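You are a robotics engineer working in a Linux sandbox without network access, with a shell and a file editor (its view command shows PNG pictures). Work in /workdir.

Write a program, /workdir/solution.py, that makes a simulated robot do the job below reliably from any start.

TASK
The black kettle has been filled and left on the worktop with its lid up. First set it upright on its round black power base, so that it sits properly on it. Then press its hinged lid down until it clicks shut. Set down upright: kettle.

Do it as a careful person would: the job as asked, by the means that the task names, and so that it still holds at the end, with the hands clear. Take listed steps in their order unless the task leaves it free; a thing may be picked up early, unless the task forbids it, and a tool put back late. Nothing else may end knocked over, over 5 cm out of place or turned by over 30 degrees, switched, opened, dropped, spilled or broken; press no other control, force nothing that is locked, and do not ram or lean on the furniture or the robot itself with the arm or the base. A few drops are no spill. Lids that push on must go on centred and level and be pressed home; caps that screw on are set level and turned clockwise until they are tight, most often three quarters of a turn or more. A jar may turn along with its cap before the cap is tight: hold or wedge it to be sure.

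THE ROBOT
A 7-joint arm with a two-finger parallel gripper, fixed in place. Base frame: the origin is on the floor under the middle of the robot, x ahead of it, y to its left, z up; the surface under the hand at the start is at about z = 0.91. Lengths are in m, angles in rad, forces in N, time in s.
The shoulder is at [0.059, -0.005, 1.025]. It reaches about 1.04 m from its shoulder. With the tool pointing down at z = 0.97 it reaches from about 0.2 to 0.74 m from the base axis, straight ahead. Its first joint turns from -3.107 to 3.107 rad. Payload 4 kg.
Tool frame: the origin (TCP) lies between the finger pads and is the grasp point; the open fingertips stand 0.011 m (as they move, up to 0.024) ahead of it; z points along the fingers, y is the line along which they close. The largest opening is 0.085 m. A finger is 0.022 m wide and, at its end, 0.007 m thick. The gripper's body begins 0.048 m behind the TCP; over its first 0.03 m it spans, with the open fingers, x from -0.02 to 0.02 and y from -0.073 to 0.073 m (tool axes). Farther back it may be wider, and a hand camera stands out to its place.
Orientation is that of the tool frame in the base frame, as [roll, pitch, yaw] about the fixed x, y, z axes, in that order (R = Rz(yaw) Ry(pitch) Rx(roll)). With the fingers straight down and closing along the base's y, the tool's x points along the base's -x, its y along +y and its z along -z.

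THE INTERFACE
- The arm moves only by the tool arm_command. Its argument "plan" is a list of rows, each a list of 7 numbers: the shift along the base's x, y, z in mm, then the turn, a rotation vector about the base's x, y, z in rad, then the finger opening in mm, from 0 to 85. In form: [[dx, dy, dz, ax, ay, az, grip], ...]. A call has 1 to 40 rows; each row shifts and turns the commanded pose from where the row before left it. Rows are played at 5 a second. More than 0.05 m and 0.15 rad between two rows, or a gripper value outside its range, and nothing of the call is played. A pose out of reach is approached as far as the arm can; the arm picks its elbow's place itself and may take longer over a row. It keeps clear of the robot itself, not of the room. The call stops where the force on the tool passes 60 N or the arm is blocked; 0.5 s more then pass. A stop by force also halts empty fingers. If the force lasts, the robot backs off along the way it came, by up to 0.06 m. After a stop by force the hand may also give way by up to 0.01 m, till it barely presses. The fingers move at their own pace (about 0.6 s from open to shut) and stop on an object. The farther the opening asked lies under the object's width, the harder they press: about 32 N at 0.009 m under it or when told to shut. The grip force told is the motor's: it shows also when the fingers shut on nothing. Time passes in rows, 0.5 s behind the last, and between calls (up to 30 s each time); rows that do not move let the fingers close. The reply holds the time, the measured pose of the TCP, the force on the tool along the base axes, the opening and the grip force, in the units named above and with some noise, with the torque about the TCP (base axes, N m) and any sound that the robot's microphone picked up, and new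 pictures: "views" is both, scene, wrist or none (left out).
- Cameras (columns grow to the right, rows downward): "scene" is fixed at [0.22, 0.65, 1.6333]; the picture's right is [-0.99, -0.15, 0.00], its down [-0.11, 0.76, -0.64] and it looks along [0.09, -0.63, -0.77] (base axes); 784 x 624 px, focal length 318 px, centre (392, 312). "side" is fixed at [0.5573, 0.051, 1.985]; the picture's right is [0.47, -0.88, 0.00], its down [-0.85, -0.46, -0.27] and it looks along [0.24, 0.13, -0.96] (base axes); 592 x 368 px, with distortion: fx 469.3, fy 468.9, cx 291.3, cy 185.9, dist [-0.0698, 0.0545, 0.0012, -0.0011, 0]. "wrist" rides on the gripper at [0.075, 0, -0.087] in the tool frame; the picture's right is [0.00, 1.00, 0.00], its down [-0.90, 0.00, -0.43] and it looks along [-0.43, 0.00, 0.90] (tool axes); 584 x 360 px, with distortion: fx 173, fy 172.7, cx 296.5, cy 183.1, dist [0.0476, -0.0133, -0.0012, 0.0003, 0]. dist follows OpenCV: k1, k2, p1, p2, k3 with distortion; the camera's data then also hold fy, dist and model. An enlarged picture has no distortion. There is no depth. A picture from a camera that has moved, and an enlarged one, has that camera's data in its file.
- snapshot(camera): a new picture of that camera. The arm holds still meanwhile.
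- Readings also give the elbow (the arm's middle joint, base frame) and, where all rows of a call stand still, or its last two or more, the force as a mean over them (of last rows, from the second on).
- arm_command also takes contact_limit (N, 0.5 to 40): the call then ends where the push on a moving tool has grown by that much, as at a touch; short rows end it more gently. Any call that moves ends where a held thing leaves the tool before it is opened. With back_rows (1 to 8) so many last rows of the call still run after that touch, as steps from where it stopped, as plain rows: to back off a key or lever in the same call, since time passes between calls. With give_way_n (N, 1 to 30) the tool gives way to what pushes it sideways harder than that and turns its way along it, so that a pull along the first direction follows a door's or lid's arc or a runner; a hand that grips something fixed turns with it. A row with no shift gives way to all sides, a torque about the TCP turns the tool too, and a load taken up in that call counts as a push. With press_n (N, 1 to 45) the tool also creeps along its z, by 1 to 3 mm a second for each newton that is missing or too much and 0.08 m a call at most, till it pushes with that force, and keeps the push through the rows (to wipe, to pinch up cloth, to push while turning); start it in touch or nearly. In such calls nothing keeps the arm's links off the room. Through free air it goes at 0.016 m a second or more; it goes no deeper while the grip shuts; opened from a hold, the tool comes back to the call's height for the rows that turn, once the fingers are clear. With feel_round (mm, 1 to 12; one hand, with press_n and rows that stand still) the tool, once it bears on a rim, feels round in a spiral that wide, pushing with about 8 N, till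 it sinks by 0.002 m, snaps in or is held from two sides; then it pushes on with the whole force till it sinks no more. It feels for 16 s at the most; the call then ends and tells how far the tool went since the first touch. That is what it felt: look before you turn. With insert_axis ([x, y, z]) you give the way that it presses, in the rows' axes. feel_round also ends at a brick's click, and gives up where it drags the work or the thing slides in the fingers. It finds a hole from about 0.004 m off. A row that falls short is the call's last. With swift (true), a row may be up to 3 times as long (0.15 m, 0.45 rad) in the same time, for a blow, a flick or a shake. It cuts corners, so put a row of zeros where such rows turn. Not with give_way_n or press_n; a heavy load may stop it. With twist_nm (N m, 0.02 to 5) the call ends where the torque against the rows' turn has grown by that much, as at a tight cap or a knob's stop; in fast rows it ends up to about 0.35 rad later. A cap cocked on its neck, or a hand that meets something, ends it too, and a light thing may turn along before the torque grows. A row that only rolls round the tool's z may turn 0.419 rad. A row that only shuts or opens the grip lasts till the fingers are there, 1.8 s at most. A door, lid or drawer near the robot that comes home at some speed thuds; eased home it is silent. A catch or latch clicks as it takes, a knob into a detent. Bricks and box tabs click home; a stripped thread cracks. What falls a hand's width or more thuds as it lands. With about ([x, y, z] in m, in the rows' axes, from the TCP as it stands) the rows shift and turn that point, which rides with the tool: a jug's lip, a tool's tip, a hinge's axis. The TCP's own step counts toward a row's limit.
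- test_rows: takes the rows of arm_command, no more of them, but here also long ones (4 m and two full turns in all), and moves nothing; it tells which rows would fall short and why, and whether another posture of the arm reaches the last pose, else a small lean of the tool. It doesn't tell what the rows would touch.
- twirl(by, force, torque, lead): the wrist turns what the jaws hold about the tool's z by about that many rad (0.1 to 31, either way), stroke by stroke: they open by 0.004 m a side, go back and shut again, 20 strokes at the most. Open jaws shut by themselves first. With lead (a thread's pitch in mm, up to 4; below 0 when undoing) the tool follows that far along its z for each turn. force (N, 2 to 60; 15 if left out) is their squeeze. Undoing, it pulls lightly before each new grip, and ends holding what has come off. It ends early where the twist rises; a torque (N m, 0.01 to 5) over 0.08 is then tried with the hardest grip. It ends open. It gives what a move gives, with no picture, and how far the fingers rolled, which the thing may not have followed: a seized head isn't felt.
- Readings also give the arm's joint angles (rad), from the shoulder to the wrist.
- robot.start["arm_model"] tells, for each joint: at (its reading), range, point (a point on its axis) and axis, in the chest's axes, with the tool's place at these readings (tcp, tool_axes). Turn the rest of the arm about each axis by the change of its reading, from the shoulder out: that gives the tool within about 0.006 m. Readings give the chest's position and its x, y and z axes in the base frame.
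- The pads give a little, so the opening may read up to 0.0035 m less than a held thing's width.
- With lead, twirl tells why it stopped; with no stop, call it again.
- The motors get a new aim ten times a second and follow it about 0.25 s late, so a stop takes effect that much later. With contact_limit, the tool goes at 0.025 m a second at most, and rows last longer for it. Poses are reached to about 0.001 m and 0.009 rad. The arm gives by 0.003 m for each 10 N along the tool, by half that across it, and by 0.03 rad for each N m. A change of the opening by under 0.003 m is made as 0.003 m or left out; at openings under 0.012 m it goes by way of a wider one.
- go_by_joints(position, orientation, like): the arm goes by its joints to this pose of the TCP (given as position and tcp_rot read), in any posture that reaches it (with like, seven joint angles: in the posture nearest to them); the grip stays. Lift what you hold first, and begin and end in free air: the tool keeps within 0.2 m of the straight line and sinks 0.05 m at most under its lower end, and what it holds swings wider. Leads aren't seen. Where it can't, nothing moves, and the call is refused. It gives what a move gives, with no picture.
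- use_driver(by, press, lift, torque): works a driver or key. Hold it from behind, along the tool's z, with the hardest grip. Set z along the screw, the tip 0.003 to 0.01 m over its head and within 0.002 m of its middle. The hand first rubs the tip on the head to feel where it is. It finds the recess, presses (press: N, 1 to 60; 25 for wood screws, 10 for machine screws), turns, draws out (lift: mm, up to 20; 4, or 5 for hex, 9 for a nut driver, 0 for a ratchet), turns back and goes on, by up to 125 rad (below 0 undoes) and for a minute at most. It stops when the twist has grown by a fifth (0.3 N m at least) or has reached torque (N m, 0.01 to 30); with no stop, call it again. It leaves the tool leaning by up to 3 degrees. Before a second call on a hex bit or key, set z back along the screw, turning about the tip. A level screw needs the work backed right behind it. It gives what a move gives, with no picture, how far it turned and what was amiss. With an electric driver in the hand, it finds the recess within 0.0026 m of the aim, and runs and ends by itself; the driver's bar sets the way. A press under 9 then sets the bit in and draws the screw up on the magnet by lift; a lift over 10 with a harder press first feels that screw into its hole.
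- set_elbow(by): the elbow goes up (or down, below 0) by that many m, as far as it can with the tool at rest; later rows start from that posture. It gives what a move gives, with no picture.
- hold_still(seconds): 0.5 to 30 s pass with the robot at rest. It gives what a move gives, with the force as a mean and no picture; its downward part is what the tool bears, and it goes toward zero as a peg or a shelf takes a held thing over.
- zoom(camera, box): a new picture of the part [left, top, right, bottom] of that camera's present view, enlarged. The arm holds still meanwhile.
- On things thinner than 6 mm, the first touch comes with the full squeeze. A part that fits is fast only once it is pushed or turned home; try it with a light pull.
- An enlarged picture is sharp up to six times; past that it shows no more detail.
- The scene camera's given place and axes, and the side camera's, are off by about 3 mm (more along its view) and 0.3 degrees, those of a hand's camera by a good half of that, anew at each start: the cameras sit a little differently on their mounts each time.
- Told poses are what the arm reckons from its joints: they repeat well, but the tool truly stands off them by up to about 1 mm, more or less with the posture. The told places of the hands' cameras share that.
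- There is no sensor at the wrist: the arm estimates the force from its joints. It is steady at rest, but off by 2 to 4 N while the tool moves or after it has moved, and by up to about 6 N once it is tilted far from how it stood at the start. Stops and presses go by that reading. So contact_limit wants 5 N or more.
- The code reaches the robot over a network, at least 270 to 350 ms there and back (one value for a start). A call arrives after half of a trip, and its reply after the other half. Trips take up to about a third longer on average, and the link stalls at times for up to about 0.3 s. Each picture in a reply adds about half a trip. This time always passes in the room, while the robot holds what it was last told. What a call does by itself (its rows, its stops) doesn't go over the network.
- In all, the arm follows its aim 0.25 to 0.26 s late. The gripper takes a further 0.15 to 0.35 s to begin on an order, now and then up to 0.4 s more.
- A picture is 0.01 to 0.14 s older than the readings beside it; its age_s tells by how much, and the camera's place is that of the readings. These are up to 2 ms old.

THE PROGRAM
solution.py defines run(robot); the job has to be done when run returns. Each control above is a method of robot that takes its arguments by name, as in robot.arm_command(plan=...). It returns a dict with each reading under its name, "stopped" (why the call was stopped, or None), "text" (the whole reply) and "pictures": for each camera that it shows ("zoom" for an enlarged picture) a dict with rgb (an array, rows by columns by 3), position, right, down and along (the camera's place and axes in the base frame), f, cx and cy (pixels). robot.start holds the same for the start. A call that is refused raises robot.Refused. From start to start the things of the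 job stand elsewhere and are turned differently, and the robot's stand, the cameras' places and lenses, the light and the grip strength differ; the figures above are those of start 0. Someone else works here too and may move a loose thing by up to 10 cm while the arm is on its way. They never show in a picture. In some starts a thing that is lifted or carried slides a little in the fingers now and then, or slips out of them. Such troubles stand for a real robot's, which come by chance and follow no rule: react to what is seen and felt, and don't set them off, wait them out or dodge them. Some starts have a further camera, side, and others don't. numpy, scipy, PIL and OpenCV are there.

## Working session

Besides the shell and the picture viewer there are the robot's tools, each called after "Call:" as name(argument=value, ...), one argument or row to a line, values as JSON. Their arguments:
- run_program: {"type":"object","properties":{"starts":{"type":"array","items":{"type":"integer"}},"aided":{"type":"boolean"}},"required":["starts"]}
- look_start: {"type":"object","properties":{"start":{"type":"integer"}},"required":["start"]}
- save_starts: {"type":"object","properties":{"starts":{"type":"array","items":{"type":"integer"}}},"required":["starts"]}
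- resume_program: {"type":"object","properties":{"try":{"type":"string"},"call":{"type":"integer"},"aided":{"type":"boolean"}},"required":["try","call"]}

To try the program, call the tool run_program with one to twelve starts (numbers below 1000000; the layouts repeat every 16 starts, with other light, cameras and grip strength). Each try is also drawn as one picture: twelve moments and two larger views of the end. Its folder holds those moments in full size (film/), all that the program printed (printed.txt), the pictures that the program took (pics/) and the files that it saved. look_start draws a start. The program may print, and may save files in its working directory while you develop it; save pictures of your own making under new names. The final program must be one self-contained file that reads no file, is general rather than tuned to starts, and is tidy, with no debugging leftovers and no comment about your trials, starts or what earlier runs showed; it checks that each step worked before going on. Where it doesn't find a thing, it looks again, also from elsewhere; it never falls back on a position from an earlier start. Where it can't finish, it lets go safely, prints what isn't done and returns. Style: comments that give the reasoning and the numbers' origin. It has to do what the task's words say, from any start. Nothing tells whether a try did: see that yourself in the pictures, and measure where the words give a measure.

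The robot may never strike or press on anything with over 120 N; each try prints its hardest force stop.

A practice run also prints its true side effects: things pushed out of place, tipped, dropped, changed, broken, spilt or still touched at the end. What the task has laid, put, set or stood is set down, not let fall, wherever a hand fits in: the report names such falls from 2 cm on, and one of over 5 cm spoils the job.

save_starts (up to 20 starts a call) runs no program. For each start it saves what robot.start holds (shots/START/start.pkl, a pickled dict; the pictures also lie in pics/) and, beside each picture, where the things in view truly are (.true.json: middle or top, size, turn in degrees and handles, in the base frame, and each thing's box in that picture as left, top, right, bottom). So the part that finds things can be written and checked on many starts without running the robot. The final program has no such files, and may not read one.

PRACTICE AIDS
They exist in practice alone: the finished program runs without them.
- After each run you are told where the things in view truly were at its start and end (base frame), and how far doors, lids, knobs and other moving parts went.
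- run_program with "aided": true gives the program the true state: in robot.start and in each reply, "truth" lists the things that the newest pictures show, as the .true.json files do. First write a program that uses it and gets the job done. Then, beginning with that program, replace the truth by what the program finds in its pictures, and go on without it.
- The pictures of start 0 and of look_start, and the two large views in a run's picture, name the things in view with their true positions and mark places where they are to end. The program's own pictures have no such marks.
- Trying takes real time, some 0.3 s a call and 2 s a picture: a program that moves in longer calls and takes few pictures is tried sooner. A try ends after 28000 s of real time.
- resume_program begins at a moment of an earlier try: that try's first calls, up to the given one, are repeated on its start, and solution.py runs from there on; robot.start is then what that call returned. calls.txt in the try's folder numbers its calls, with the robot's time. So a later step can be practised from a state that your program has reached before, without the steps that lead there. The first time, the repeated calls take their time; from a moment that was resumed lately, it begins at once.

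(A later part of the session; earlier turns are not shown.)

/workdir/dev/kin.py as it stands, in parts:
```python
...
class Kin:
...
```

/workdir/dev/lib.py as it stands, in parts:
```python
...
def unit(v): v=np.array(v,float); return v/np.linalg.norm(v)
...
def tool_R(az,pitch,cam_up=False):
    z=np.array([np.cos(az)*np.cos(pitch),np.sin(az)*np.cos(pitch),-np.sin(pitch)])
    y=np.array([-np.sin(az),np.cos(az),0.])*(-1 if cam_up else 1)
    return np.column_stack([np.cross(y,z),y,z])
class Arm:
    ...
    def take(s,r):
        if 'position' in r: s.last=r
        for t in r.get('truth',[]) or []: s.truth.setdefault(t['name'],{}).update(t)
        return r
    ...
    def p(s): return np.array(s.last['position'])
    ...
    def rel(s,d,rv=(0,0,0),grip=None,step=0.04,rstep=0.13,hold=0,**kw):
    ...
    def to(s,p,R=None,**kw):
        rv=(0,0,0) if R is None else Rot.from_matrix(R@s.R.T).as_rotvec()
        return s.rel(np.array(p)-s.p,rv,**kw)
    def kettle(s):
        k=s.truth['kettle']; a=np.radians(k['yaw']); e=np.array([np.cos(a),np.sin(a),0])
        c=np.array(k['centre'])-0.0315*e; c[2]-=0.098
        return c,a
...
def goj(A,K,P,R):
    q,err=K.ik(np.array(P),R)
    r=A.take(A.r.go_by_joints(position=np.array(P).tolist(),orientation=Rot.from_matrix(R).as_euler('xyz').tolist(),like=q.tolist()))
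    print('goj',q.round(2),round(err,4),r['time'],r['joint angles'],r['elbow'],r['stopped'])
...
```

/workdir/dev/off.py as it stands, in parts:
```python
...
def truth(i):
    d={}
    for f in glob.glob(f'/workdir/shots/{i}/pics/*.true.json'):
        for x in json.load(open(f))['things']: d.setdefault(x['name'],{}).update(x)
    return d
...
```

View /workdir/m.png

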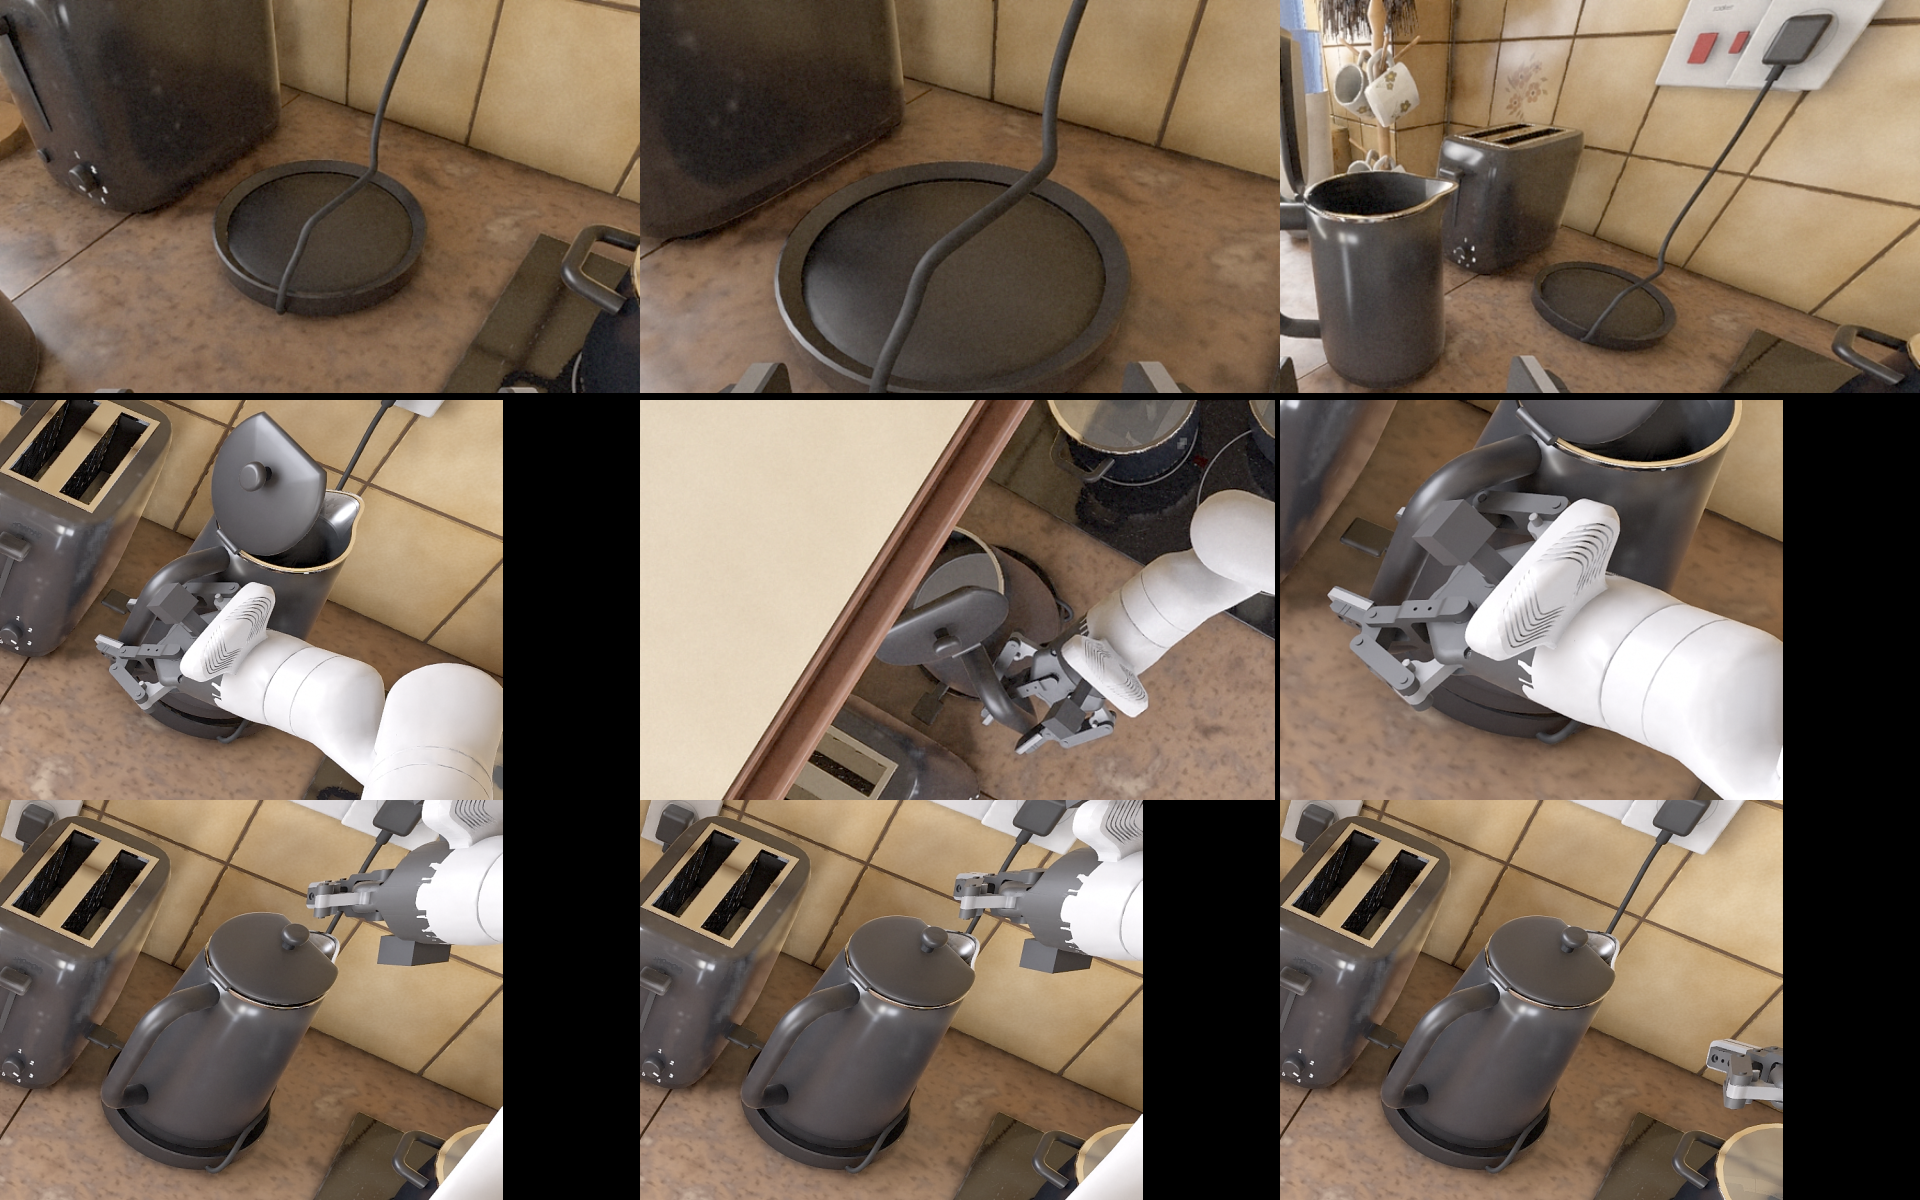

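```bash
cd /workdir; cat >> dev/lib.py <<'E'
def zoom_pic(robot,cam,p,X,r):
    d=np.array(X)-p['position']; z=d@p['along']
    u=np.array([p['cx']+p['f']*(d@p['right'])/z,p['cy']+p['f']*(d@p['down'])/z]); h=p['f']*r/z
    H,W=p['rgb'].shape[:2]
    box=[max(0,int(u[0]-h)),max(0,int(u[1]-h)),min(W,int(u[0]+h)),min(H,int(u[1]+h))]
    if box[2]-box[0]<10 or box[3]-box[1]<10: return None
    return robot.zoom(camera=cam,box=box)
E
cat > dev/e6.py <<'E'
D=np.radians
def run(robot):
    A=Arm(robot); K=Kin(robot.start['arm_model']); out=[]; Z=np.array([0,0,1.])
    def keep(tag,cam,r,zoom=False):
        if r is None: return
        A.take(r); out.append(dict(tag=tag,cam=cam,zoom=zoom,pic=r['pictures']['zoom' if zoom else cam],q=A.last['joint angles'],p=A.p,R=A.R,truth=pickle.loads(pickle.dumps(A.truth))))
    def look(tag,cams,targets):
        for cam in cams:
            r=robot.snapshot(camera=cam); keep(tag,cam,r); p=r['pictures'][cam]
            if 'k' in targets: c,a=A.kettle(); keep(tag+' k',cam,zoom_pic(robot,cam,p,c+0.15*Z+0.02*np.array([np.cos(a),np.sin(a),0]),0.19),True)
            if 'b' in targets: keep(tag+' b',cam,zoom_pic(robot,cam,p,A.truth['kettle base']['top'],0.15),True)
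    for cam in robot.start['pictures']: keep('start',cam,robot.start)
    c,a=A.kettle(); b=np.array(A.truth['kettle base']['top'])
    A.rel(-0.07*unit(A.p*[1,1,0])+0.14*Z)
    look('up',['scene','side'],'kb')
    az=np.arctan2(*(c+b)[1::-1]); d=np.array([np.cos(az),np.sin(az),0])
    goj(A,K,0.54*d+1.30*Z,tool_R(az,D(30),True))
    look('survey',['wrist'],'kb')
    az=np.arctan2(b[1],b[0]); d=np.array([np.cos(az),np.sin(az),0])
    A.to(b-0.2*d+0.3*Z,tool_R(az,D(30),True))
    A.to(b-0.15*d+0.17*Z,tool_R(az,D(30),True))
    look('near',['wrist'],'b')
    print(A.truth.get('kettle cord'), A.truth['kettle base']['top'])
    pickle.dump(out,open('data.pkl','wb'))
E
cat dev/lib.py dev/kin.py dev/e6.py > solution.py
```

```text
(no output)
```

Call:
run_program(
  starts=[0,2,6,11,13,1,7,5],
  aided=true,
)

```text
start 0: the program ran to its end; ended at 20 s after 15 calls; force stops 0; side effects: none; picture: runs/013_start0/film.png
truly, at the start (base frame, m): kettle middle [0.781, 0.251, 1.008], turned 135.0 degrees; kettle base top [0.841, -0.134, 0.927], turned 0.0 degrees; kettle lid middle [0.765, 0.266, 1.166], turned to 81.9 degrees (shut 0.0, open 82.0); hob power key middle [0.367, -0.063, 0.916], slid to -0.0 (shut 0.0, open 0.002); hob minus key middle [0.339, -0.091, 0.916], slid to -0.0 (shut 0.0, open 0.002); hob plus key middle [0.31, -0.12, 0.916], slid to -0.0 (shut 0.0, open 0.002); pan lid middle [0.438, -0.269, 1.021], turned -135.0 degrees; dryer dial middle [0.371, -0.043, 0.762], turned to 0.0 degrees (shut 0.0, open 300.0); dryer water tank middle [0.671, 0.095, 0.762], slid to 0.0 (shut 0.0, open 0.26); saucepan middle [0.422, -0.322, 0.967], turned -107.0 degrees
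truly, at the end (base frame, m): kettle middle [0.781, 0.251, 1.008], turned 135.0 degrees; kettle base top [0.841, -0.134, 0.927], turned 0.0 degrees; kettle lid middle [0.765, 0.266, 1.166], turned to 81.9 degrees (shut 0.0, open 82.0); kettle base middle [0.841, -0.134, 0.922], turned 0.0 degrees; pan lid middle [0.643, -0.325, 1.031], turned -135.0 degrees; kettle cord middle [0.928, -0.173, 1.001]; stew pan middle [0.643, -0.325, 0.964], turned -135.0 degrees; pan lid middle [0.438, -0.269, 1.021], turned -135.0 degrees; kettle plug middle [0.981, -0.254, 1.2], turned -135.0 degrees; toaster browning dial middle [0.927, 0.084, 0.948], turned to 100.0 degrees (shut 0.0, open 250.0); saucepan middle [0.422, -0.322, 0.967], turned -107.0 degrees; toaster lever middle [1.016, 0.038, 1.037], slid to -0.0 (shut 0.0, open 0.076); kettle socket switch middle [1.023, -0.222, 1.2], turned to 16.0 degrees (shut 0.0, open 16.0); cooker isolator switch middle [1.047, -0.198, 1.195], turned to 16.0 degrees (shut 0.0, open 16.0); toaster middle [1.037, 0.016, 1.005], turned -135.0 degrees; dryer water tank middle [0.671, 0.095, 0.762], slid to 0.0 (shut 0.0, open 0.26)
truly, parts that move: kettle lid turns from 0 (shut) to 82 (open) degrees: 81.9 at the start, 81.9 to 81.9 on the way, 81.9 at the end; hob power key slides from 0 (shut) to 2 (open) mm: -0 at the start, -0 to -0 on the way, -0 at the end; hob minus key slides from 0 (shut) to 2 (open) mm: -0 at the start, -0 to -0 on the way, -0 at the end; hob plus key slides from 0 (shut) to 2 (open) mm: -0 at the start, -0 to -0 on the way, -0 at the end; dryer dial turns from 0 (shut) to 300 (open) degrees: 0 at the start, 0 to 0 on the way, 0 at the end; dryer water tank slides from 0 (shut) to 260 (open) mm: 0 at the start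, 0 to 0 on the way, 0 at the end; kettle socket switch turns from 0 (shut) to 16 (open) degrees: 16 at the start, 16 to 16 on the way, 16 at the end; cooker isolator switch turns from 0 (shut) to 16 (open) degrees: 16 at the start, 16 to 16 on the way, 16 at the end
goj [ 0.07 -0.24 -0.    1.75  0.01  0.59 -0.02] 0.0 13.6 [0.066, -0.243, 0.002, 1.744, 0.005, 0.599, -0.007] [-0.0412, -0.0118, 1.4329] None
{'name': 'kettle cord', 'centre': [0.928, -0.173, 1.001], 'corners': [[0.973, -0.246, 1.163], [0.841, -0.06, 0.918], [0.841, -0.06, 0.918], [0.973, -0.246, 1.163]], 'top_z': 1.17} [0.841, -0.134, 0.927]

start 2: the program ran to its end; ended at 20 s after 15 calls; force stops 0; side effects: none; picture: runs/013_start2/film.png
truly, at the start (base frame, m): kettle middle [0.625, 0.229, 1.008], turned 119.0 degrees; kettle base top [0.805, -0.117, 0.927], turned 55.0 degrees; kettle lid middle [0.614, 0.248, 1.166], turned to 81.9 degrees (shut 0.0, open 82.0); hob power key middle [0.332, -0.028, 0.916], slid to -0.0 (shut 0.0, open 0.002); hob minus key middle [0.303, -0.056, 0.916], slid to -0.0 (shut 0.0, open 0.002); hob plus key middle [0.275, -0.084, 0.916], slid to -0.0 (shut 0.0, open 0.002); kettle switch middle [0.697, 0.297, 0.932], turned to -0.0 degrees (shut 0.0, open 14.0); pan lid middle [0.403, -0.233, 1.021], turned -135.0 degrees; dryer water tank middle [0.636, 0.131, 0.762], slid to 0.0 (shut 0.0, open 0.26); hob one zone key middle [0.233, -0.127, 0.916], slid to -0.0 (shut 0.0, open 0.002); saucepan middle [0.387, -0.287, 0.967], turned -107.0 degrees; dryer dial middle [0.336, -0.008, 0.762], turned to 0.0 degrees (shut 0.0, open 300.0); kettle cord middle [0.819, -0.138, 1.03]; pan lid middle [0.608, -0.29, 1.031], turned -135.0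 degrees; hob two zone key middle [0.204, -0.155, 0.916], slid to -0.0 (shut 0.0, open 0.002); kettle base middle [0.805, -0.117, 0.921], turned 55.0 degrees
truly, at the end (base frame, m): kettle middle [0.625, 0.229, 1.008], turned 119.0 degrees; kettle base top [0.805, -0.117, 0.927], turned 55.0 degrees; kettle lid middle [0.614, 0.248, 1.166], turned to 81.9 degrees (shut 0.0, open 82.0); kettle cord middle [0.819, -0.138, 1.03]; pan lid middle [0.608, -0.29, 1.031], turned -135.0 degrees; kettle base middle [0.805, -0.117, 0.921], turned 55.0 degrees; stew pan middle [0.608, -0.29, 0.964], turned -135.0 degrees; pan lid middle [0.403, -0.233, 1.021], turned -135.0 degrees; kettle plug middle [0.945, -0.219, 1.2], turned -135.0 degrees; saucepan middle [0.387, -0.287, 0.967], turned -107.0 degrees; toaster browning dial middle [0.892, 0.119, 0.948], turned to 100.0 degrees (shut 0.0, open 250.0); toaster lever middle [0.98, 0.073, 1.037], slid to -0.0 (shut 0.0, open 0.076); cooker isolator switch middle [1.012, -0.163, 1.195], turned to 16.0 degrees (shut 0.0, open 16.0); hob power key middle [0.332, -0.028, 0.916], slid to -0.0 (shut 0.0, open 0.002); toaster middle [1.002, 0.052, 1.005], turned -135.0 degrees; hob minus key middle [0.303, -0.056, 0.916], slid to -0.0 (shut 0.0, open 0.002)
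truly, parts that move: kettle lid turns from 0 (shut) to 82 (open) degrees: 81.9 at the start, 81.9 to 81.9 on the way, 81.9 at the end; hob power key slides from 0 (shut) to 2 (open) mm: -0 at the start, -0 to -0 on the way, -0 at the end; hob minus key slides from 0 (shut) to 2 (open) mm: -0 at the start, -0 to -0 on the way, -0 at the end; hob plus key slides from 0 (shut) to 2 (open) mm: -0 at the start, -0 to -0 on the way, -0 at the end; kettle switch turns from 0 (shut) to 14 (open) degrees: -0 at the start, -0 to -0 on the way, -0 at the end; dryer water tank slides from 0 (shut) to 260 (open) mm: 0 at the start, 0 to 0 on the way, 0 at the end; hob one zone key slides from 0 (shut) to 2 (open) mm: -0 at the start, -0 to -0 on the way, -0 at the end; dryer dial turns from 0 (shut) to 300 (open) degrees: 0 at the start, 0 to 0 on the way, 0 at the end
goj [ 0.07 -0.24 -0.    1.75  0.01  0.59 -0.02] 0.0 14.0 [0.051, -0.243, -0.009, 1.745, -0.003, 0.593, 0.0] [-0.0411, -0.0108, 1.4329] None
{'name': 'kettle cord', 'centre': [0.819, -0.138, 1.03], 'corners': [[0.938, -0.211, 1.163], [0.938, -0.211, 1.17], [0.716, -0.065, 0.936], [0.716, -0.065, 0.929]], 'top_z': 1.17} [0.805, -0.117, 0.927]

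start 6: the program ran to its end; ended at 22 s after 15 calls; force stops 0; side effects: none; picture: runs/013_start6/film.png
truly, at the start (base frame, m): kettle middle [0.738, 0.204, 1.008], turned -92.0 degrees; kettle base top [0.9, -0.153, 0.927], turned 21.0 degrees; kettle lid middle [0.737, 0.182, 1.166], turned to 81.9 degrees (shut 0.0, open 82.0); kettle switch middle [0.64, 0.184, 0.932], turned to -0.0 degrees (shut 0.0, open 14.0); hob power key middle [0.367, -0.063, 0.916], slid to -0.0 (shut 0.0, open 0.002); hob minus key middle [0.339, -0.091, 0.916], slid to -0.0 (shut 0.0, open 0.002); hob plus key middle [0.31, -0.12, 0.916], slid to -0.0 (shut 0.0, open 0.002); pan lid middle [0.438, -0.269, 1.021], turned -135.0 degrees; hob one zone key middle [0.268, -0.162, 0.916], slid to -0.0 (shut 0.0, open 0.002); dryer dial middle [0.371, -0.043, 0.762], turned to 0.0 degrees (shut 0.0, open 300.0); saucepan middle [0.422, -0.322, 0.967], turned -107.0 degrees; dryer water tank middle [0.671, 0.095, 0.762], slid to 0.0 (shut 0.0, open 0.26); hob two zone key middle [0.24, -0.19, 0.916], slid to -0.0 (shut 0.0, open 0.002); pan lid middle [0.643, -0.325, 1.031], turned -135.0 degrees
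truly, at the end (base frame, m): kettle middle [0.738, 0.204, 1.008], turned -92.0 degrees; kettle base top [0.9, -0.153, 0.927], turned 21.0 degrees; kettle lid middle [0.737, 0.182, 1.166], turned to 81.9 degrees (shut 0.0, open 82.0); kettle cord middle [0.921, -0.127, 1.033]; kettle base middle [0.9, -0.153, 0.921], turned 21.0 degrees; pan lid middle [0.643, -0.325, 1.031], turned -135.0 degrees; stew pan middle [0.643, -0.325, 0.964], turned -135.0 degrees; kettle plug middle [0.981, -0.254, 1.2], turned -135.0 degrees; toaster browning dial middle [0.927, 0.084, 0.948], turned to 100.0 degrees (shut 0.0, open 250.0); toaster lever middle [1.016, 0.038, 1.037], slid to -0.0 (shut 0.0, open 0.076); cooker isolator switch middle [1.047, -0.198, 1.195], turned to 16.0 degrees (shut 0.0, open 16.0); toaster middle [1.037, 0.016, 1.005], turned -135.0 degrees; pan lid middle [0.438, -0.269, 1.021], turned -135.0 degrees; kettle switch middle [0.64, 0.184, 0.932], turned to -0.0 degrees (shut 0.0, open 14.0); saucepan middle [0.422, -0.322, 0.967], turned -107.0 degrees; dryer water tank middle [0.671, 0.095, 0.762], slid to 0.0 (shut 0.0, open 0.26)
truly, parts that move: kettle lid turns from 0 (shut) to 82 (open) degrees: 81.9 at the start, 81.9 to 81.9 on the way, 81.9 at the end; kettle switch turns from 0 (shut) to 14 (open) degrees: -0 at the start, -0 to -0 on the way, -0 at the end; hob power key slides from 0 (shut) to 2 (open) mm: -0 at the start, -0 to -0 on the way, -0 at the end; hob minus key slides from 0 (shut) to 2 (open) mm: -0 at the start, -0 to -0 on the way, -0 at the end; hob plus key slides from 0 (shut) to 2 (open) mm: -0 at the start, -0 to -0 on the way, -0 at the end; hob one zone key slides from 0 (shut) to 2 (open) mm: -0 at the start, -0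 to -0 on the way, -0 at the end; dryer dial turns from 0 (shut) to 300 (open) degrees: 0 at the start, 0 to 0 on the way, 0 at the end; dryer water tank slides from 0 (shut) to 260 (open) mm: 0 at the start, 0 to 0 on the way, 0 at the end
goj [ 0.06 -0.24 -0.    1.75  0.01  0.59 -0.01] 0.0 14.1 [0.054, -0.244, -0.003, 1.749, 0.012, 0.59, -0.016] [-0.0421, -0.0109, 1.4329] None
{'name': 'kettle cord', 'centre': [0.921, -0.127, 1.033], 'corners': [[0.974, -0.244, 1.141], [0.874, -0.042, 0.973], [0.849, -0.05, 0.933], [0.973, -0.246, 1.163]], 'top_z': 1.17} [0.9, -0.153, 0.927]

start 11: the program ran to its end; ended at 21 s after 15 calls; force stops 0; side effects: none; picture: runs/013_start11/film.png
truly, at the start (base frame, m): kettle middle [0.672, 0.208, 1.008], turned -167.0 degrees; kettle base top [0.824, -0.093, 0.927], turned -1.0 degrees; kettle lid middle [0.651, 0.202, 1.166], turned to 81.9 degrees (shut 0.0, open 82.0); hob power key middle [0.367, -0.063, 0.916], slid to -0.0 (shut 0.0, open 0.002); hob minus key middle [0.339, -0.091, 0.916], slid to -0.0 (shut 0.0, open 0.002); kettle switch middle [0.627, 0.296, 0.932], turned to -0.0 degrees (shut 0.0, open 14.0); hob plus key middle [0.31, -0.12, 0.916], slid to -0.0 (shut 0.0, open 0.002); pan lid middle [0.438, -0.269, 1.021], turned -135.0 degrees; hob one zone key middle [0.268, -0.162, 0.916], slid to -0.0 (shut 0.0, open 0.002); dryer dial middle [0.371, -0.043, 0.762], turned to 0.0 degrees (shut 0.0, open 300.0); dryer water tank middle [0.671, 0.095, 0.762], slid to 0.0 (shut 0.0, open 0.26); saucepan middle [0.422, -0.322, 0.967], turned -107.0 degrees; hob two zone key middle [0.24, -0.19, 0.916], slid to -0.0 (shut 0.0, open 0.002); kettle base middle [0.824, -0.093, 0.921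], turned -1.0 degrees
truly, at the end (base frame, m): kettle middle [0.672, 0.208, 1.008], turned -167.0 degrees; kettle base top [0.824, -0.093, 0.927], turned -1.0 degrees; kettle lid middle [0.651, 0.202, 1.166], turned to 81.9 degrees (shut 0.0, open 82.0); kettle base middle [0.824, -0.093, 0.921], turned -1.0 degrees; kettle cord middle [0.907, -0.116, 1.027]; pan lid middle [0.643, -0.325, 1.031], turned -135.0 degrees; stew pan middle [0.643, -0.325, 0.964], turned -135.0 degrees; pan lid middle [0.438, -0.269, 1.021], turned -135.0 degrees; toaster browning dial middle [0.927, 0.084, 0.948], turned to 100.0 degrees (shut 0.0, open 250.0); saucepan middle [0.422, -0.322, 0.967], turned -107.0 degrees; hob power key middle [0.367, -0.063, 0.916], slid to -0.0 (shut 0.0, open 0.002); kettle plug middle [0.981, -0.254, 1.2], turned -135.0 degrees; toaster lever middle [1.016, 0.038, 1.037], slid to -0.0 (shut 0.0, open 0.076); dryer water tank middle [0.671, 0.095, 0.762], slid to 0.0 (shut 0.0, open 0.26); hob minus key middle [0.339, -0.091, 0.916], slid to -0.0 (shut 0.0, open 0.002); toaster cancel button middle [0.972, 0.124, 0.948], slid to -0.0 (shut 0.0, open 0.002)
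truly, parts that move: kettle lid turns from 0 (shut) to 82 (open) degrees: 81.9 at the start, 81.9 to 81.9 on the way, 81.9 at the end; hob power key slides from 0 (shut) to 2 (open) mm: -0 at the start, -0 to -0 on the way, -0 at the end; hob minus key slides from 0 (shut) to 2 (open) mm: -0 at the start, -0 to -0 on the way, -0 at the end; kettle switch turns from 0 (shut) to 14 (open) degrees: -0 at the start, -0 to -0 on the way, -0 at the end; hob plus key slides from 0 (shut) to 2 (open) mm: -0 at the start, -0 to -0 on the way, -0 at the end; hob one zone key slides from 0 (shut) to 2 (open) mm: -0 at the start, -0 to -0 on the way, -0 at the end; dryer dial turns from 0 (shut) to 300 (open) degrees: 0 at the start, 0 to 0 on the way, 0 at the end; dryer water tank slides from 0 (shut) to 260 (open) mm: 0 at the start, 0 to 0 on the way, 0 at the end
goj [ 0.09 -0.24 -0.    1.75  0.02  0.59 -0.03] 0.0 15.2 [0.061, -0.243, -0.023, 1.744, 0.0, 0.592, -0.009] [-0.041, -0.012, 1.433] None
{'name': 'kettle cord', 'centre': [0.907, -0.116, 1.027], 'corners': [[0.973, -0.246, 1.17], [0.836, 0.006, 0.924], [0.821, -0.005, 0.916], [0.973, -0.246, 1.163]], 'top_z': 1.17} [0.824, -0.093, 0.927]

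start 13: the program ran to its end; ended at 21 s after 15 calls; force stops 0; side effects: none; picture: runs/013_start13/film.png
truly, at the start (base frame, m): kettle middle [0.68, 0.1, 1.008], turned 157.0 degrees; kettle base top [0.887, -0.221, 0.927], turned 52.0 degrees; kettle lid middle [0.659, 0.108, 1.166], turned to 81.9 degrees (shut 0.0, open 82.0); hob power key middle [0.367, -0.063, 0.916], slid to -0.0 (shut 0.0, open 0.002); hob minus key middle [0.339, -0.091, 0.916], slid to -0.0 (shut 0.0, open 0.002); hob plus key middle [0.31, -0.12, 0.916], slid to -0.0 (shut 0.0, open 0.002); hob one zone key middle [0.268, -0.162, 0.916], slid to -0.0 (shut 0.0, open 0.002); pan lid middle [0.438, -0.269, 1.021], turned -135.0 degrees; hob two zone key middle [0.24, -0.19, 0.916], slid to -0.0 (shut 0.0, open 0.002); hob three zone key middle [0.211, -0.218, 0.916], slid to -0.0 (shut 0.0, open 0.002); saucepan middle [0.422, -0.322, 0.967], turned -107.0 degrees; dryer dial middle [0.371, -0.043, 0.762], turned to 0.0 degrees (shut 0.0, open 300.0); hob four zone key middle [0.183, -0.247, 0.916], slid to -0.0 (shut 0.0, open 0.002); kettle switch middle [0.695, 0.198, 0.932], turned to -0.0 degrees (shut 0.0, open 14.0); pan lid middle [0.643, -0.325, 1.031], turned -135.0 degrees
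truly, at the end (base frame, m): kettle middle [0.68, 0.1, 1.008], turned 157.0 degrees; kettle base top [0.887, -0.221, 0.927], turned 52.0 degrees; kettle lid middle [0.659, 0.108, 1.166], turned to 81.9 degrees (shut 0.0, open 82.0); kettle cord middle [0.868, -0.204, 1.018]; pan lid middle [0.643, -0.325, 1.031], turned -135.0 degrees; stew pan middle [0.643, -0.325, 0.964], turned -135.0 degrees; kettle base middle [0.887, -0.221, 0.921], turned 52.0 degrees; kettle plug middle [0.981, -0.254, 1.2], turned -135.0 degrees; cooker isolator switch middle [1.047, -0.198, 1.195], turned to 16.0 degrees (shut 0.0, open 16.0); pan lid middle [0.438, -0.269, 1.021], turned -135.0 degrees; saucepan middle [0.422, -0.322, 0.967], turned -107.0 degrees; toaster lever middle [1.016, 0.038, 1.037], slid to -0.0 (shut 0.0, open 0.076); toaster browning dial middle [0.927, 0.084, 0.948], turned to 100.0 degrees (shut 0.0, open 250.0); toaster middle [1.037, 0.016, 1.005], turned -135.0 degrees; kettle switch middle [0.695, 0.198, 0.932], turned to -0.0 degrees (shut 0.0, open 14.0); hob power key middle [0.367, -0.063, 0.916], slid to -0.0 (shut 0.0, open 0.002)
truly, parts that move: kettle lid turns from 0 (shut) to 82 (open) degrees: 81.9 at the start, 81.9 to 81.9 on the way, 81.9 at the end; hob power key slides from 0 (shut) to 2 (open) mm: -0 at the start, -0 to -0 on the way, -0 at the end; hob minus key slides from 0 (shut) to 2 (open) mm: -0 at the start, -0 to -0 on the way, -0 at the end; hob plus key slides from 0 (shut) to 2 (open) mm: -0 at the start, -0 to -0 on the way, -0 at the end; hob one zone key slides from 0 (shut) to 2 (open) mm: -0 at the start, -0 to -0 on the way, -0 at the end; hob two zone key slides from 0 (shut) to 2 (open) mm: -0 at the start, -0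 to -0 on the way, -0 at the end; hob three zone key slides from 0 (shut) to 2 (open) mm: -0 at the start, -0 to -0 on the way, -0 at the end; dryer dial turns from 0 (shut) to 300 (open) degrees: 0 at the start, 0 to 0 on the way, 0 at the end
goj [-0.11 -0.24  0.    1.75 -0.04  0.59  0.05] 0.0 14.1 [-0.136, -0.241, -0.017, 1.74, -0.059, 0.599, 0.066] [-0.0397, 0.008, 1.433] None
{'name': 'kettle cord', 'centre': [0.868, -0.204, 1.018], 'corners': [[0.973, -0.246, 1.163], [0.973, -0.246, 1.17], [0.787, -0.148, 0.936], [0.782, -0.177, 0.973]], 'top_z': 1.17} [0.887, -0.221, 0.927]

start 1: the program ran to its end; ended at 21 s after 15 calls; force stops 0; side effects: none; picture: runs/013_start1/film.png
truly, at the start (base frame, m): kettle middle [0.626, 0.214, 1.008], turned -106.0 degrees; kettle base top [0.791, -0.218, 0.928], turned 138.0 degrees; kettle lid middle [0.62, 0.193, 1.166], turned to 81.9 degrees (shut 0.0, open 82.0); kettle switch middle [0.526, 0.216, 0.932], turned to -0.0 degrees (shut 0.0, open 14.0); hob power key middle [0.296, -0.063, 0.916], slid to -0.0 (shut 0.0, open 0.002); dryer water tank middle [0.601, 0.095, 0.762], slid to 0.0 (shut 0.0, open 0.26); pan lid middle [0.368, -0.269, 1.021], turned -135.0 degrees; toaster browning dial middle [0.857, 0.084, 0.948], turned to 100.0 degrees (shut 0.0, open 250.0); pan lid middle [0.573, -0.325, 1.031], turned -135.0 degrees; dryer dial middle [0.301, -0.043, 0.762], turned to 0.0 degrees (shut 0.0, open 300.0); saucepan middle [0.351, -0.322, 0.967], turned -107.0 degrees; stew pan middle [0.573, -0.325, 0.964], turned -135.0 degrees
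truly, at the end (base frame, m): kettle middle [0.626, 0.214, 1.008], turned -106.0 degrees; kettle base top [0.791, -0.218, 0.928], turned 138.0 degrees; kettle lid middle [0.62, 0.193, 1.166], turned to 81.9 degrees (shut 0.0, open 82.0); pan lid middle [0.573, -0.325, 1.031], turned -135.0 degrees; kettle cord middle [0.807, -0.297, 1.019]; stew pan middle [0.573, -0.325, 0.964], turned -135.0 degrees; kettle base middle [0.791, -0.218, 0.922], turned 138.0 degrees; kettle plug middle [0.91, -0.254, 1.2], turned -135.0 degrees; pan lid middle [0.368, -0.269, 1.021], turned -135.0 degrees; saucepan middle [0.351, -0.322, 0.967], turned -107.0 degrees; cooker isolator switch middle [0.976, -0.198, 1.195], turned to 16.0 degrees (shut 0.0, open 16.0); toaster browning dial middle [0.857, 0.084, 0.948], turned to 100.0 degrees (shut 0.0, open 250.0); toaster lever middle [0.945, 0.038, 1.037], slid to -0.0 (shut 0.0, open 0.076); toaster middle [0.967, 0.016, 1.005], turned -135.0 degrees; dryer water tank middle [0.601, 0.095, 0.762], slid to 0.0 (shut 0.0, open 0.26); kettle switch middle [0.526, 0.216, 0.932], turned to -0.0 degrees (shut 0.0, open 14.0)
truly, parts that move: kettle lid turns from 0 (shut) to 82 (open) degrees: 81.9 at the start, 81.9 to 81.9 on the way, 81.9 at the end; kettle switch turns from 0 (shut) to 14 (open) degrees: -0 at the start, -0 to -0 on the way, -0 at the end; hob power key slides from 0 (shut) to 2 (open) mm: -0 at the start, -0 to -0 on the way, -0 at the end; dryer water tank slides from 0 (shut) to 260 (open) mm: 0 at the start, 0 to 0 on the way, 0 at the end; toaster browning dial turns from 0 (shut) to 250 (open) degrees: 100 at the start, 100 to 100 on the way, 100 at the end; dryer dial turns from 0 (shut) to 300 (open) degrees: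 0 at the start, 0 to 0 on the way, 0 at the end; kettle socket switch turns from 0 (shut) to 16 (open) degrees: 16 at the start, 16 to 16 on the way, 16 at the end; cooker isolator switch turns from 0 (shut) to 16 (open) degrees: 16 at the start, 16 to 16 on the way, 16 at the end
goj [ 0.02 -0.24  0.    1.75 -0.    0.59  0.  ] 0.0 14.1 [-0.002, -0.244, -0.009, 1.745, -0.026, 0.593, 0.021] [-0.0419, -0.0051, 1.4327] None
{'name': 'kettle cord', 'centre': [0.807, -0.297, 1.019], 'corners': [[0.902, -0.246, 1.163], [0.902, -0.246, 1.17], [0.741, -0.274, 0.919], [0.729, -0.344, 0.98]], 'top_z': 1.17} [0.791, -0.218, 0.928]

start 7: the program ran to its end; ended at 22 s after 15 calls; force stops 0; side effects: none; picture: runs/013_start7/film.png
truly, at the start (base frame, m): kettle middle [0.634, 0.078, 1.008], turned -169.0 degrees; kettle base top [0.893, -0.135, 0.927], turned 144.0 degrees; kettle lid middle [0.613, 0.074, 1.166], turned to 81.9 degrees (shut 0.0, open 82.0); kettle switch middle [0.593, 0.169, 0.932], turned to -0.0 degrees (shut 0.0, open 14.0); hob power key middle [0.332, -0.028, 0.916], slid to -0.0 (shut 0.0, open 0.002); pan lid middle [0.403, -0.233, 1.021], turned -135.0 degrees; hob minus key middle [0.303, -0.056, 0.916], slid to -0.0 (shut 0.0, open 0.002); hob plus key middle [0.275, -0.084, 0.916], slid to -0.0 (shut 0.0, open 0.002); saucepan middle [0.387, -0.287, 0.967], turned -107.0 degrees; pan lid middle [0.608, -0.29, 1.031], turned -135.0 degrees; hob one zone key middle [0.233, -0.127, 0.916], slid to -0.0 (shut 0.0, open 0.002); stew pan middle [0.608, -0.29, 0.964], turned -135.0 degrees; hob two zone key middle [0.204, -0.155, 0.916], slid to -0.0 (shut 0.0, open 0.002); dryer dial middle [0.336, -0.008, 0.762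], turned to 0.0 degrees (shut 0.0, open 300.0); dryer water tank middle [0.636, 0.131, 0.762], slid to 0.0 (shut 0.0, open 0.26); hob three zone key middle [0.176, -0.183, 0.916], slid to -0.0 (shut 0.0, open 0.002)
truly, at the end (base frame, m): kettle middle [0.634, 0.078, 1.008], turned -169.0 degrees; kettle base top [0.893, -0.135, 0.927], turned 144.0 degrees; kettle lid middle [0.613, 0.074, 1.166], turned to 81.9 degrees (shut 0.0, open 82.0); kettle cord middle [0.881, -0.233, 1.001]; kettle base middle [0.893, -0.135, 0.921], turned 144.0 degrees; pan lid middle [0.608, -0.29, 1.031], turned -135.0 degrees; kettle plug middle [0.945, -0.219, 1.2], turned -135.0 degrees; stew pan middle [0.608, -0.29, 0.964], turned -135.0 degrees; cooker isolator switch middle [1.012, -0.163, 1.195], turned to 16.0 degrees (shut 0.0, open 16.0); toaster lever middle [0.98, 0.073, 1.037], slid to -0.0 (shut 0.0, open 0.076); toaster browning dial middle [0.892, 0.119, 0.948], turned to 100.0 degrees (shut 0.0, open 250.0); toaster middle [1.002, 0.052, 1.005], turned -135.0 degrees; kettle switch middle [0.593, 0.169, 0.932], turned to -0.0 degrees (shut 0.0, open 14.0); pan lid middle [0.403, -0.233, 1.021], turned -135.0 degrees; saucepan middle [0.387, -0.287, 0.967], turned -107.0 degrees; dryer water tank middle [0.636, 0.131, 0.762], slid to 0.0 (shut 0.0, open 0.26)
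truly, parts that move: kettle lid turns from 0 (shut) to 82 (open) degrees: 81.9 at the start, 81.9 to 81.9 on the way, 81.9 at the end; kettle switch turns from 0 (shut) to 14 (open) degrees: -0 at the start, -0 to -0 on the way, -0 at the end; hob power key slides from 0 (shut) to 2 (open) mm: -0 at the start, -0 to -0 on the way, -0 at the end; hob minus key slides from 0 (shut) to 2 (open) mm: -0 at the start, -0 to -0 on the way, -0 at the end; hob plus key slides from 0 (shut) to 2 (open) mm: -0 at the start, -0 to -0 on the way, -0 at the end; hob one zone key slides from 0 (shut) to 2 (open) mm: -0 at the start, -0 to -0 on the way, -0 at the end; hob two zone key slides from 0 (shut) to 2 (open) mm: -0 at the start, -0 to -0 on the way, -0 at the end; dryer dial turns from 0 (shut) to 300 (open) degrees: 0 at the start, 0 to 0 on the way, 0 at the end
goj [-0.05 -0.24  0.    1.75 -0.02  0.59  0.03] 0.0 15.1 [-0.079, -0.241, -0.024, 1.738, -0.035, 0.602, 0.037] [-0.0411, 0.0032, 1.4331] None
{'name': 'kettle cord', 'centre': [0.881, -0.233, 1.001], 'corners': [[0.833, -0.28, 0.94], [0.938, -0.211, 1.163], [0.849, -0.196, 0.917], [0.81, -0.248, 0.926]], 'top_z': 1.17} [0.893, -0.135, 0.927]

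start 5: the program ran to its end; ended at 20 s after 15 calls; force stops 0; side effects: none; picture: runs/013_start5/film.png
truly, at the start (base frame, m): kettle middle [0.519, -0.42, 1.008], turned 92.0 degrees; kettle base top [0.489, -0.777, 0.927], turned -165.0 degrees; kettle lid middle [0.518, -0.398, 1.166], turned to 81.9 degrees (shut 0.0, open 82.0)
truly, at the end (base frame, m): kettle middle [0.519, -0.42, 1.008], turned 92.0 degrees; kettle base top [0.489, -0.777, 0.927], turned -165.0 degrees; kettle lid middle [0.518, -0.398, 1.166], turned to 81.9 degrees (shut 0.0, open 82.0); pan lid middle [0.225, -0.685, 1.031], turned -180.0 degrees; kettle base middle [0.489, -0.777, 0.921], turned -165.0 degrees; stew pan middle [0.225, -0.685, 0.964], turned 180.0 degrees; kettle plug middle [0.514, -0.873, 1.2], turned -180.0 degrees; kettle cord middle [0.575, -0.868, 1.008]; pan lid middle [0.12, -0.5, 1.021], turned -180.0 degrees; toaster lever middle [0.745, -0.691, 1.037], slid to -0.0 (shut 0.0, open 0.076); toaster browning dial middle [0.715, -0.597, 0.948], turned to 100.0 degrees (shut 0.0, open 250.0); toaster middle [0.745, -0.722, 1.005], turned 180.0 degrees; saucepan middle [0.071, -0.526, 0.967], turned -152.0 degrees; kettle switch middle [0.615, -0.392, 0.932], turned to -0.0 degrees (shut 0.0, open 14.0); dryer water tank middle [0.542, -0.407, 0.762], slid to 0.0 (shut 0.0, open 0.26); hob power key middle [0.215, -0.304, 0.916], slid to -0.0 (shut 0.0, open 0.002)
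truly, parts that move: kettle lid turns from 0 (shut) to 82 (open) degrees: 81.9 at the start, 81.9 to 81.9 on the way, 81.9 at the end; hob power key slides from 0 (shut) to 2 (open) mm: -0 at the start, -0 to -0 on the way, -0 at the end; hob minus key slides from 0 (shut) to 2 (open) mm: -0 at the start, -0 to -0 on the way, -0 at the end; kettle socket switch turns from 0 (shut) to 16 (open) degrees: 16 at the start, 16 to 16 on the way, 16 at the end; cooker isolator switch turns from 0 (shut) to 16 (open) degrees: 16 at the start, 16 to 16 on the way, 16 at the end; toaster lever slides from 0 (shut) to 76 (open) mm: -0 at the start, -0 to -0 on the way, -0 at the end; kettle switch turns from 0 (shut) to 14 (open) degrees: -0 at the start, -0 to -0 on the way, -0 at the end; toaster browning dial turns from 0 (shut) to 250 (open) degrees: 100 at the start, 100 to 100 on the way, 100 at the end
goj [-1.07 -0.18  0.01  1.7  -0.3   0.6   0.35] 0.0 12.9 [-1.044, -0.18, 0.031, 1.7, -0.286, 0.606, 0.335] [0.017, 0.0619, 1.439] None
{'name': 'kettle cord', 'centre': [0.575, -0.868, 1.008], 'corners': [[0.641, -0.875, 0.952], [0.645, -0.866, 0.971], [0.509, -0.849, 0.917], [0.514, -0.862, 1.163]], 'top_z': 1.17} [0.489, -0.777, 0.927]
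```

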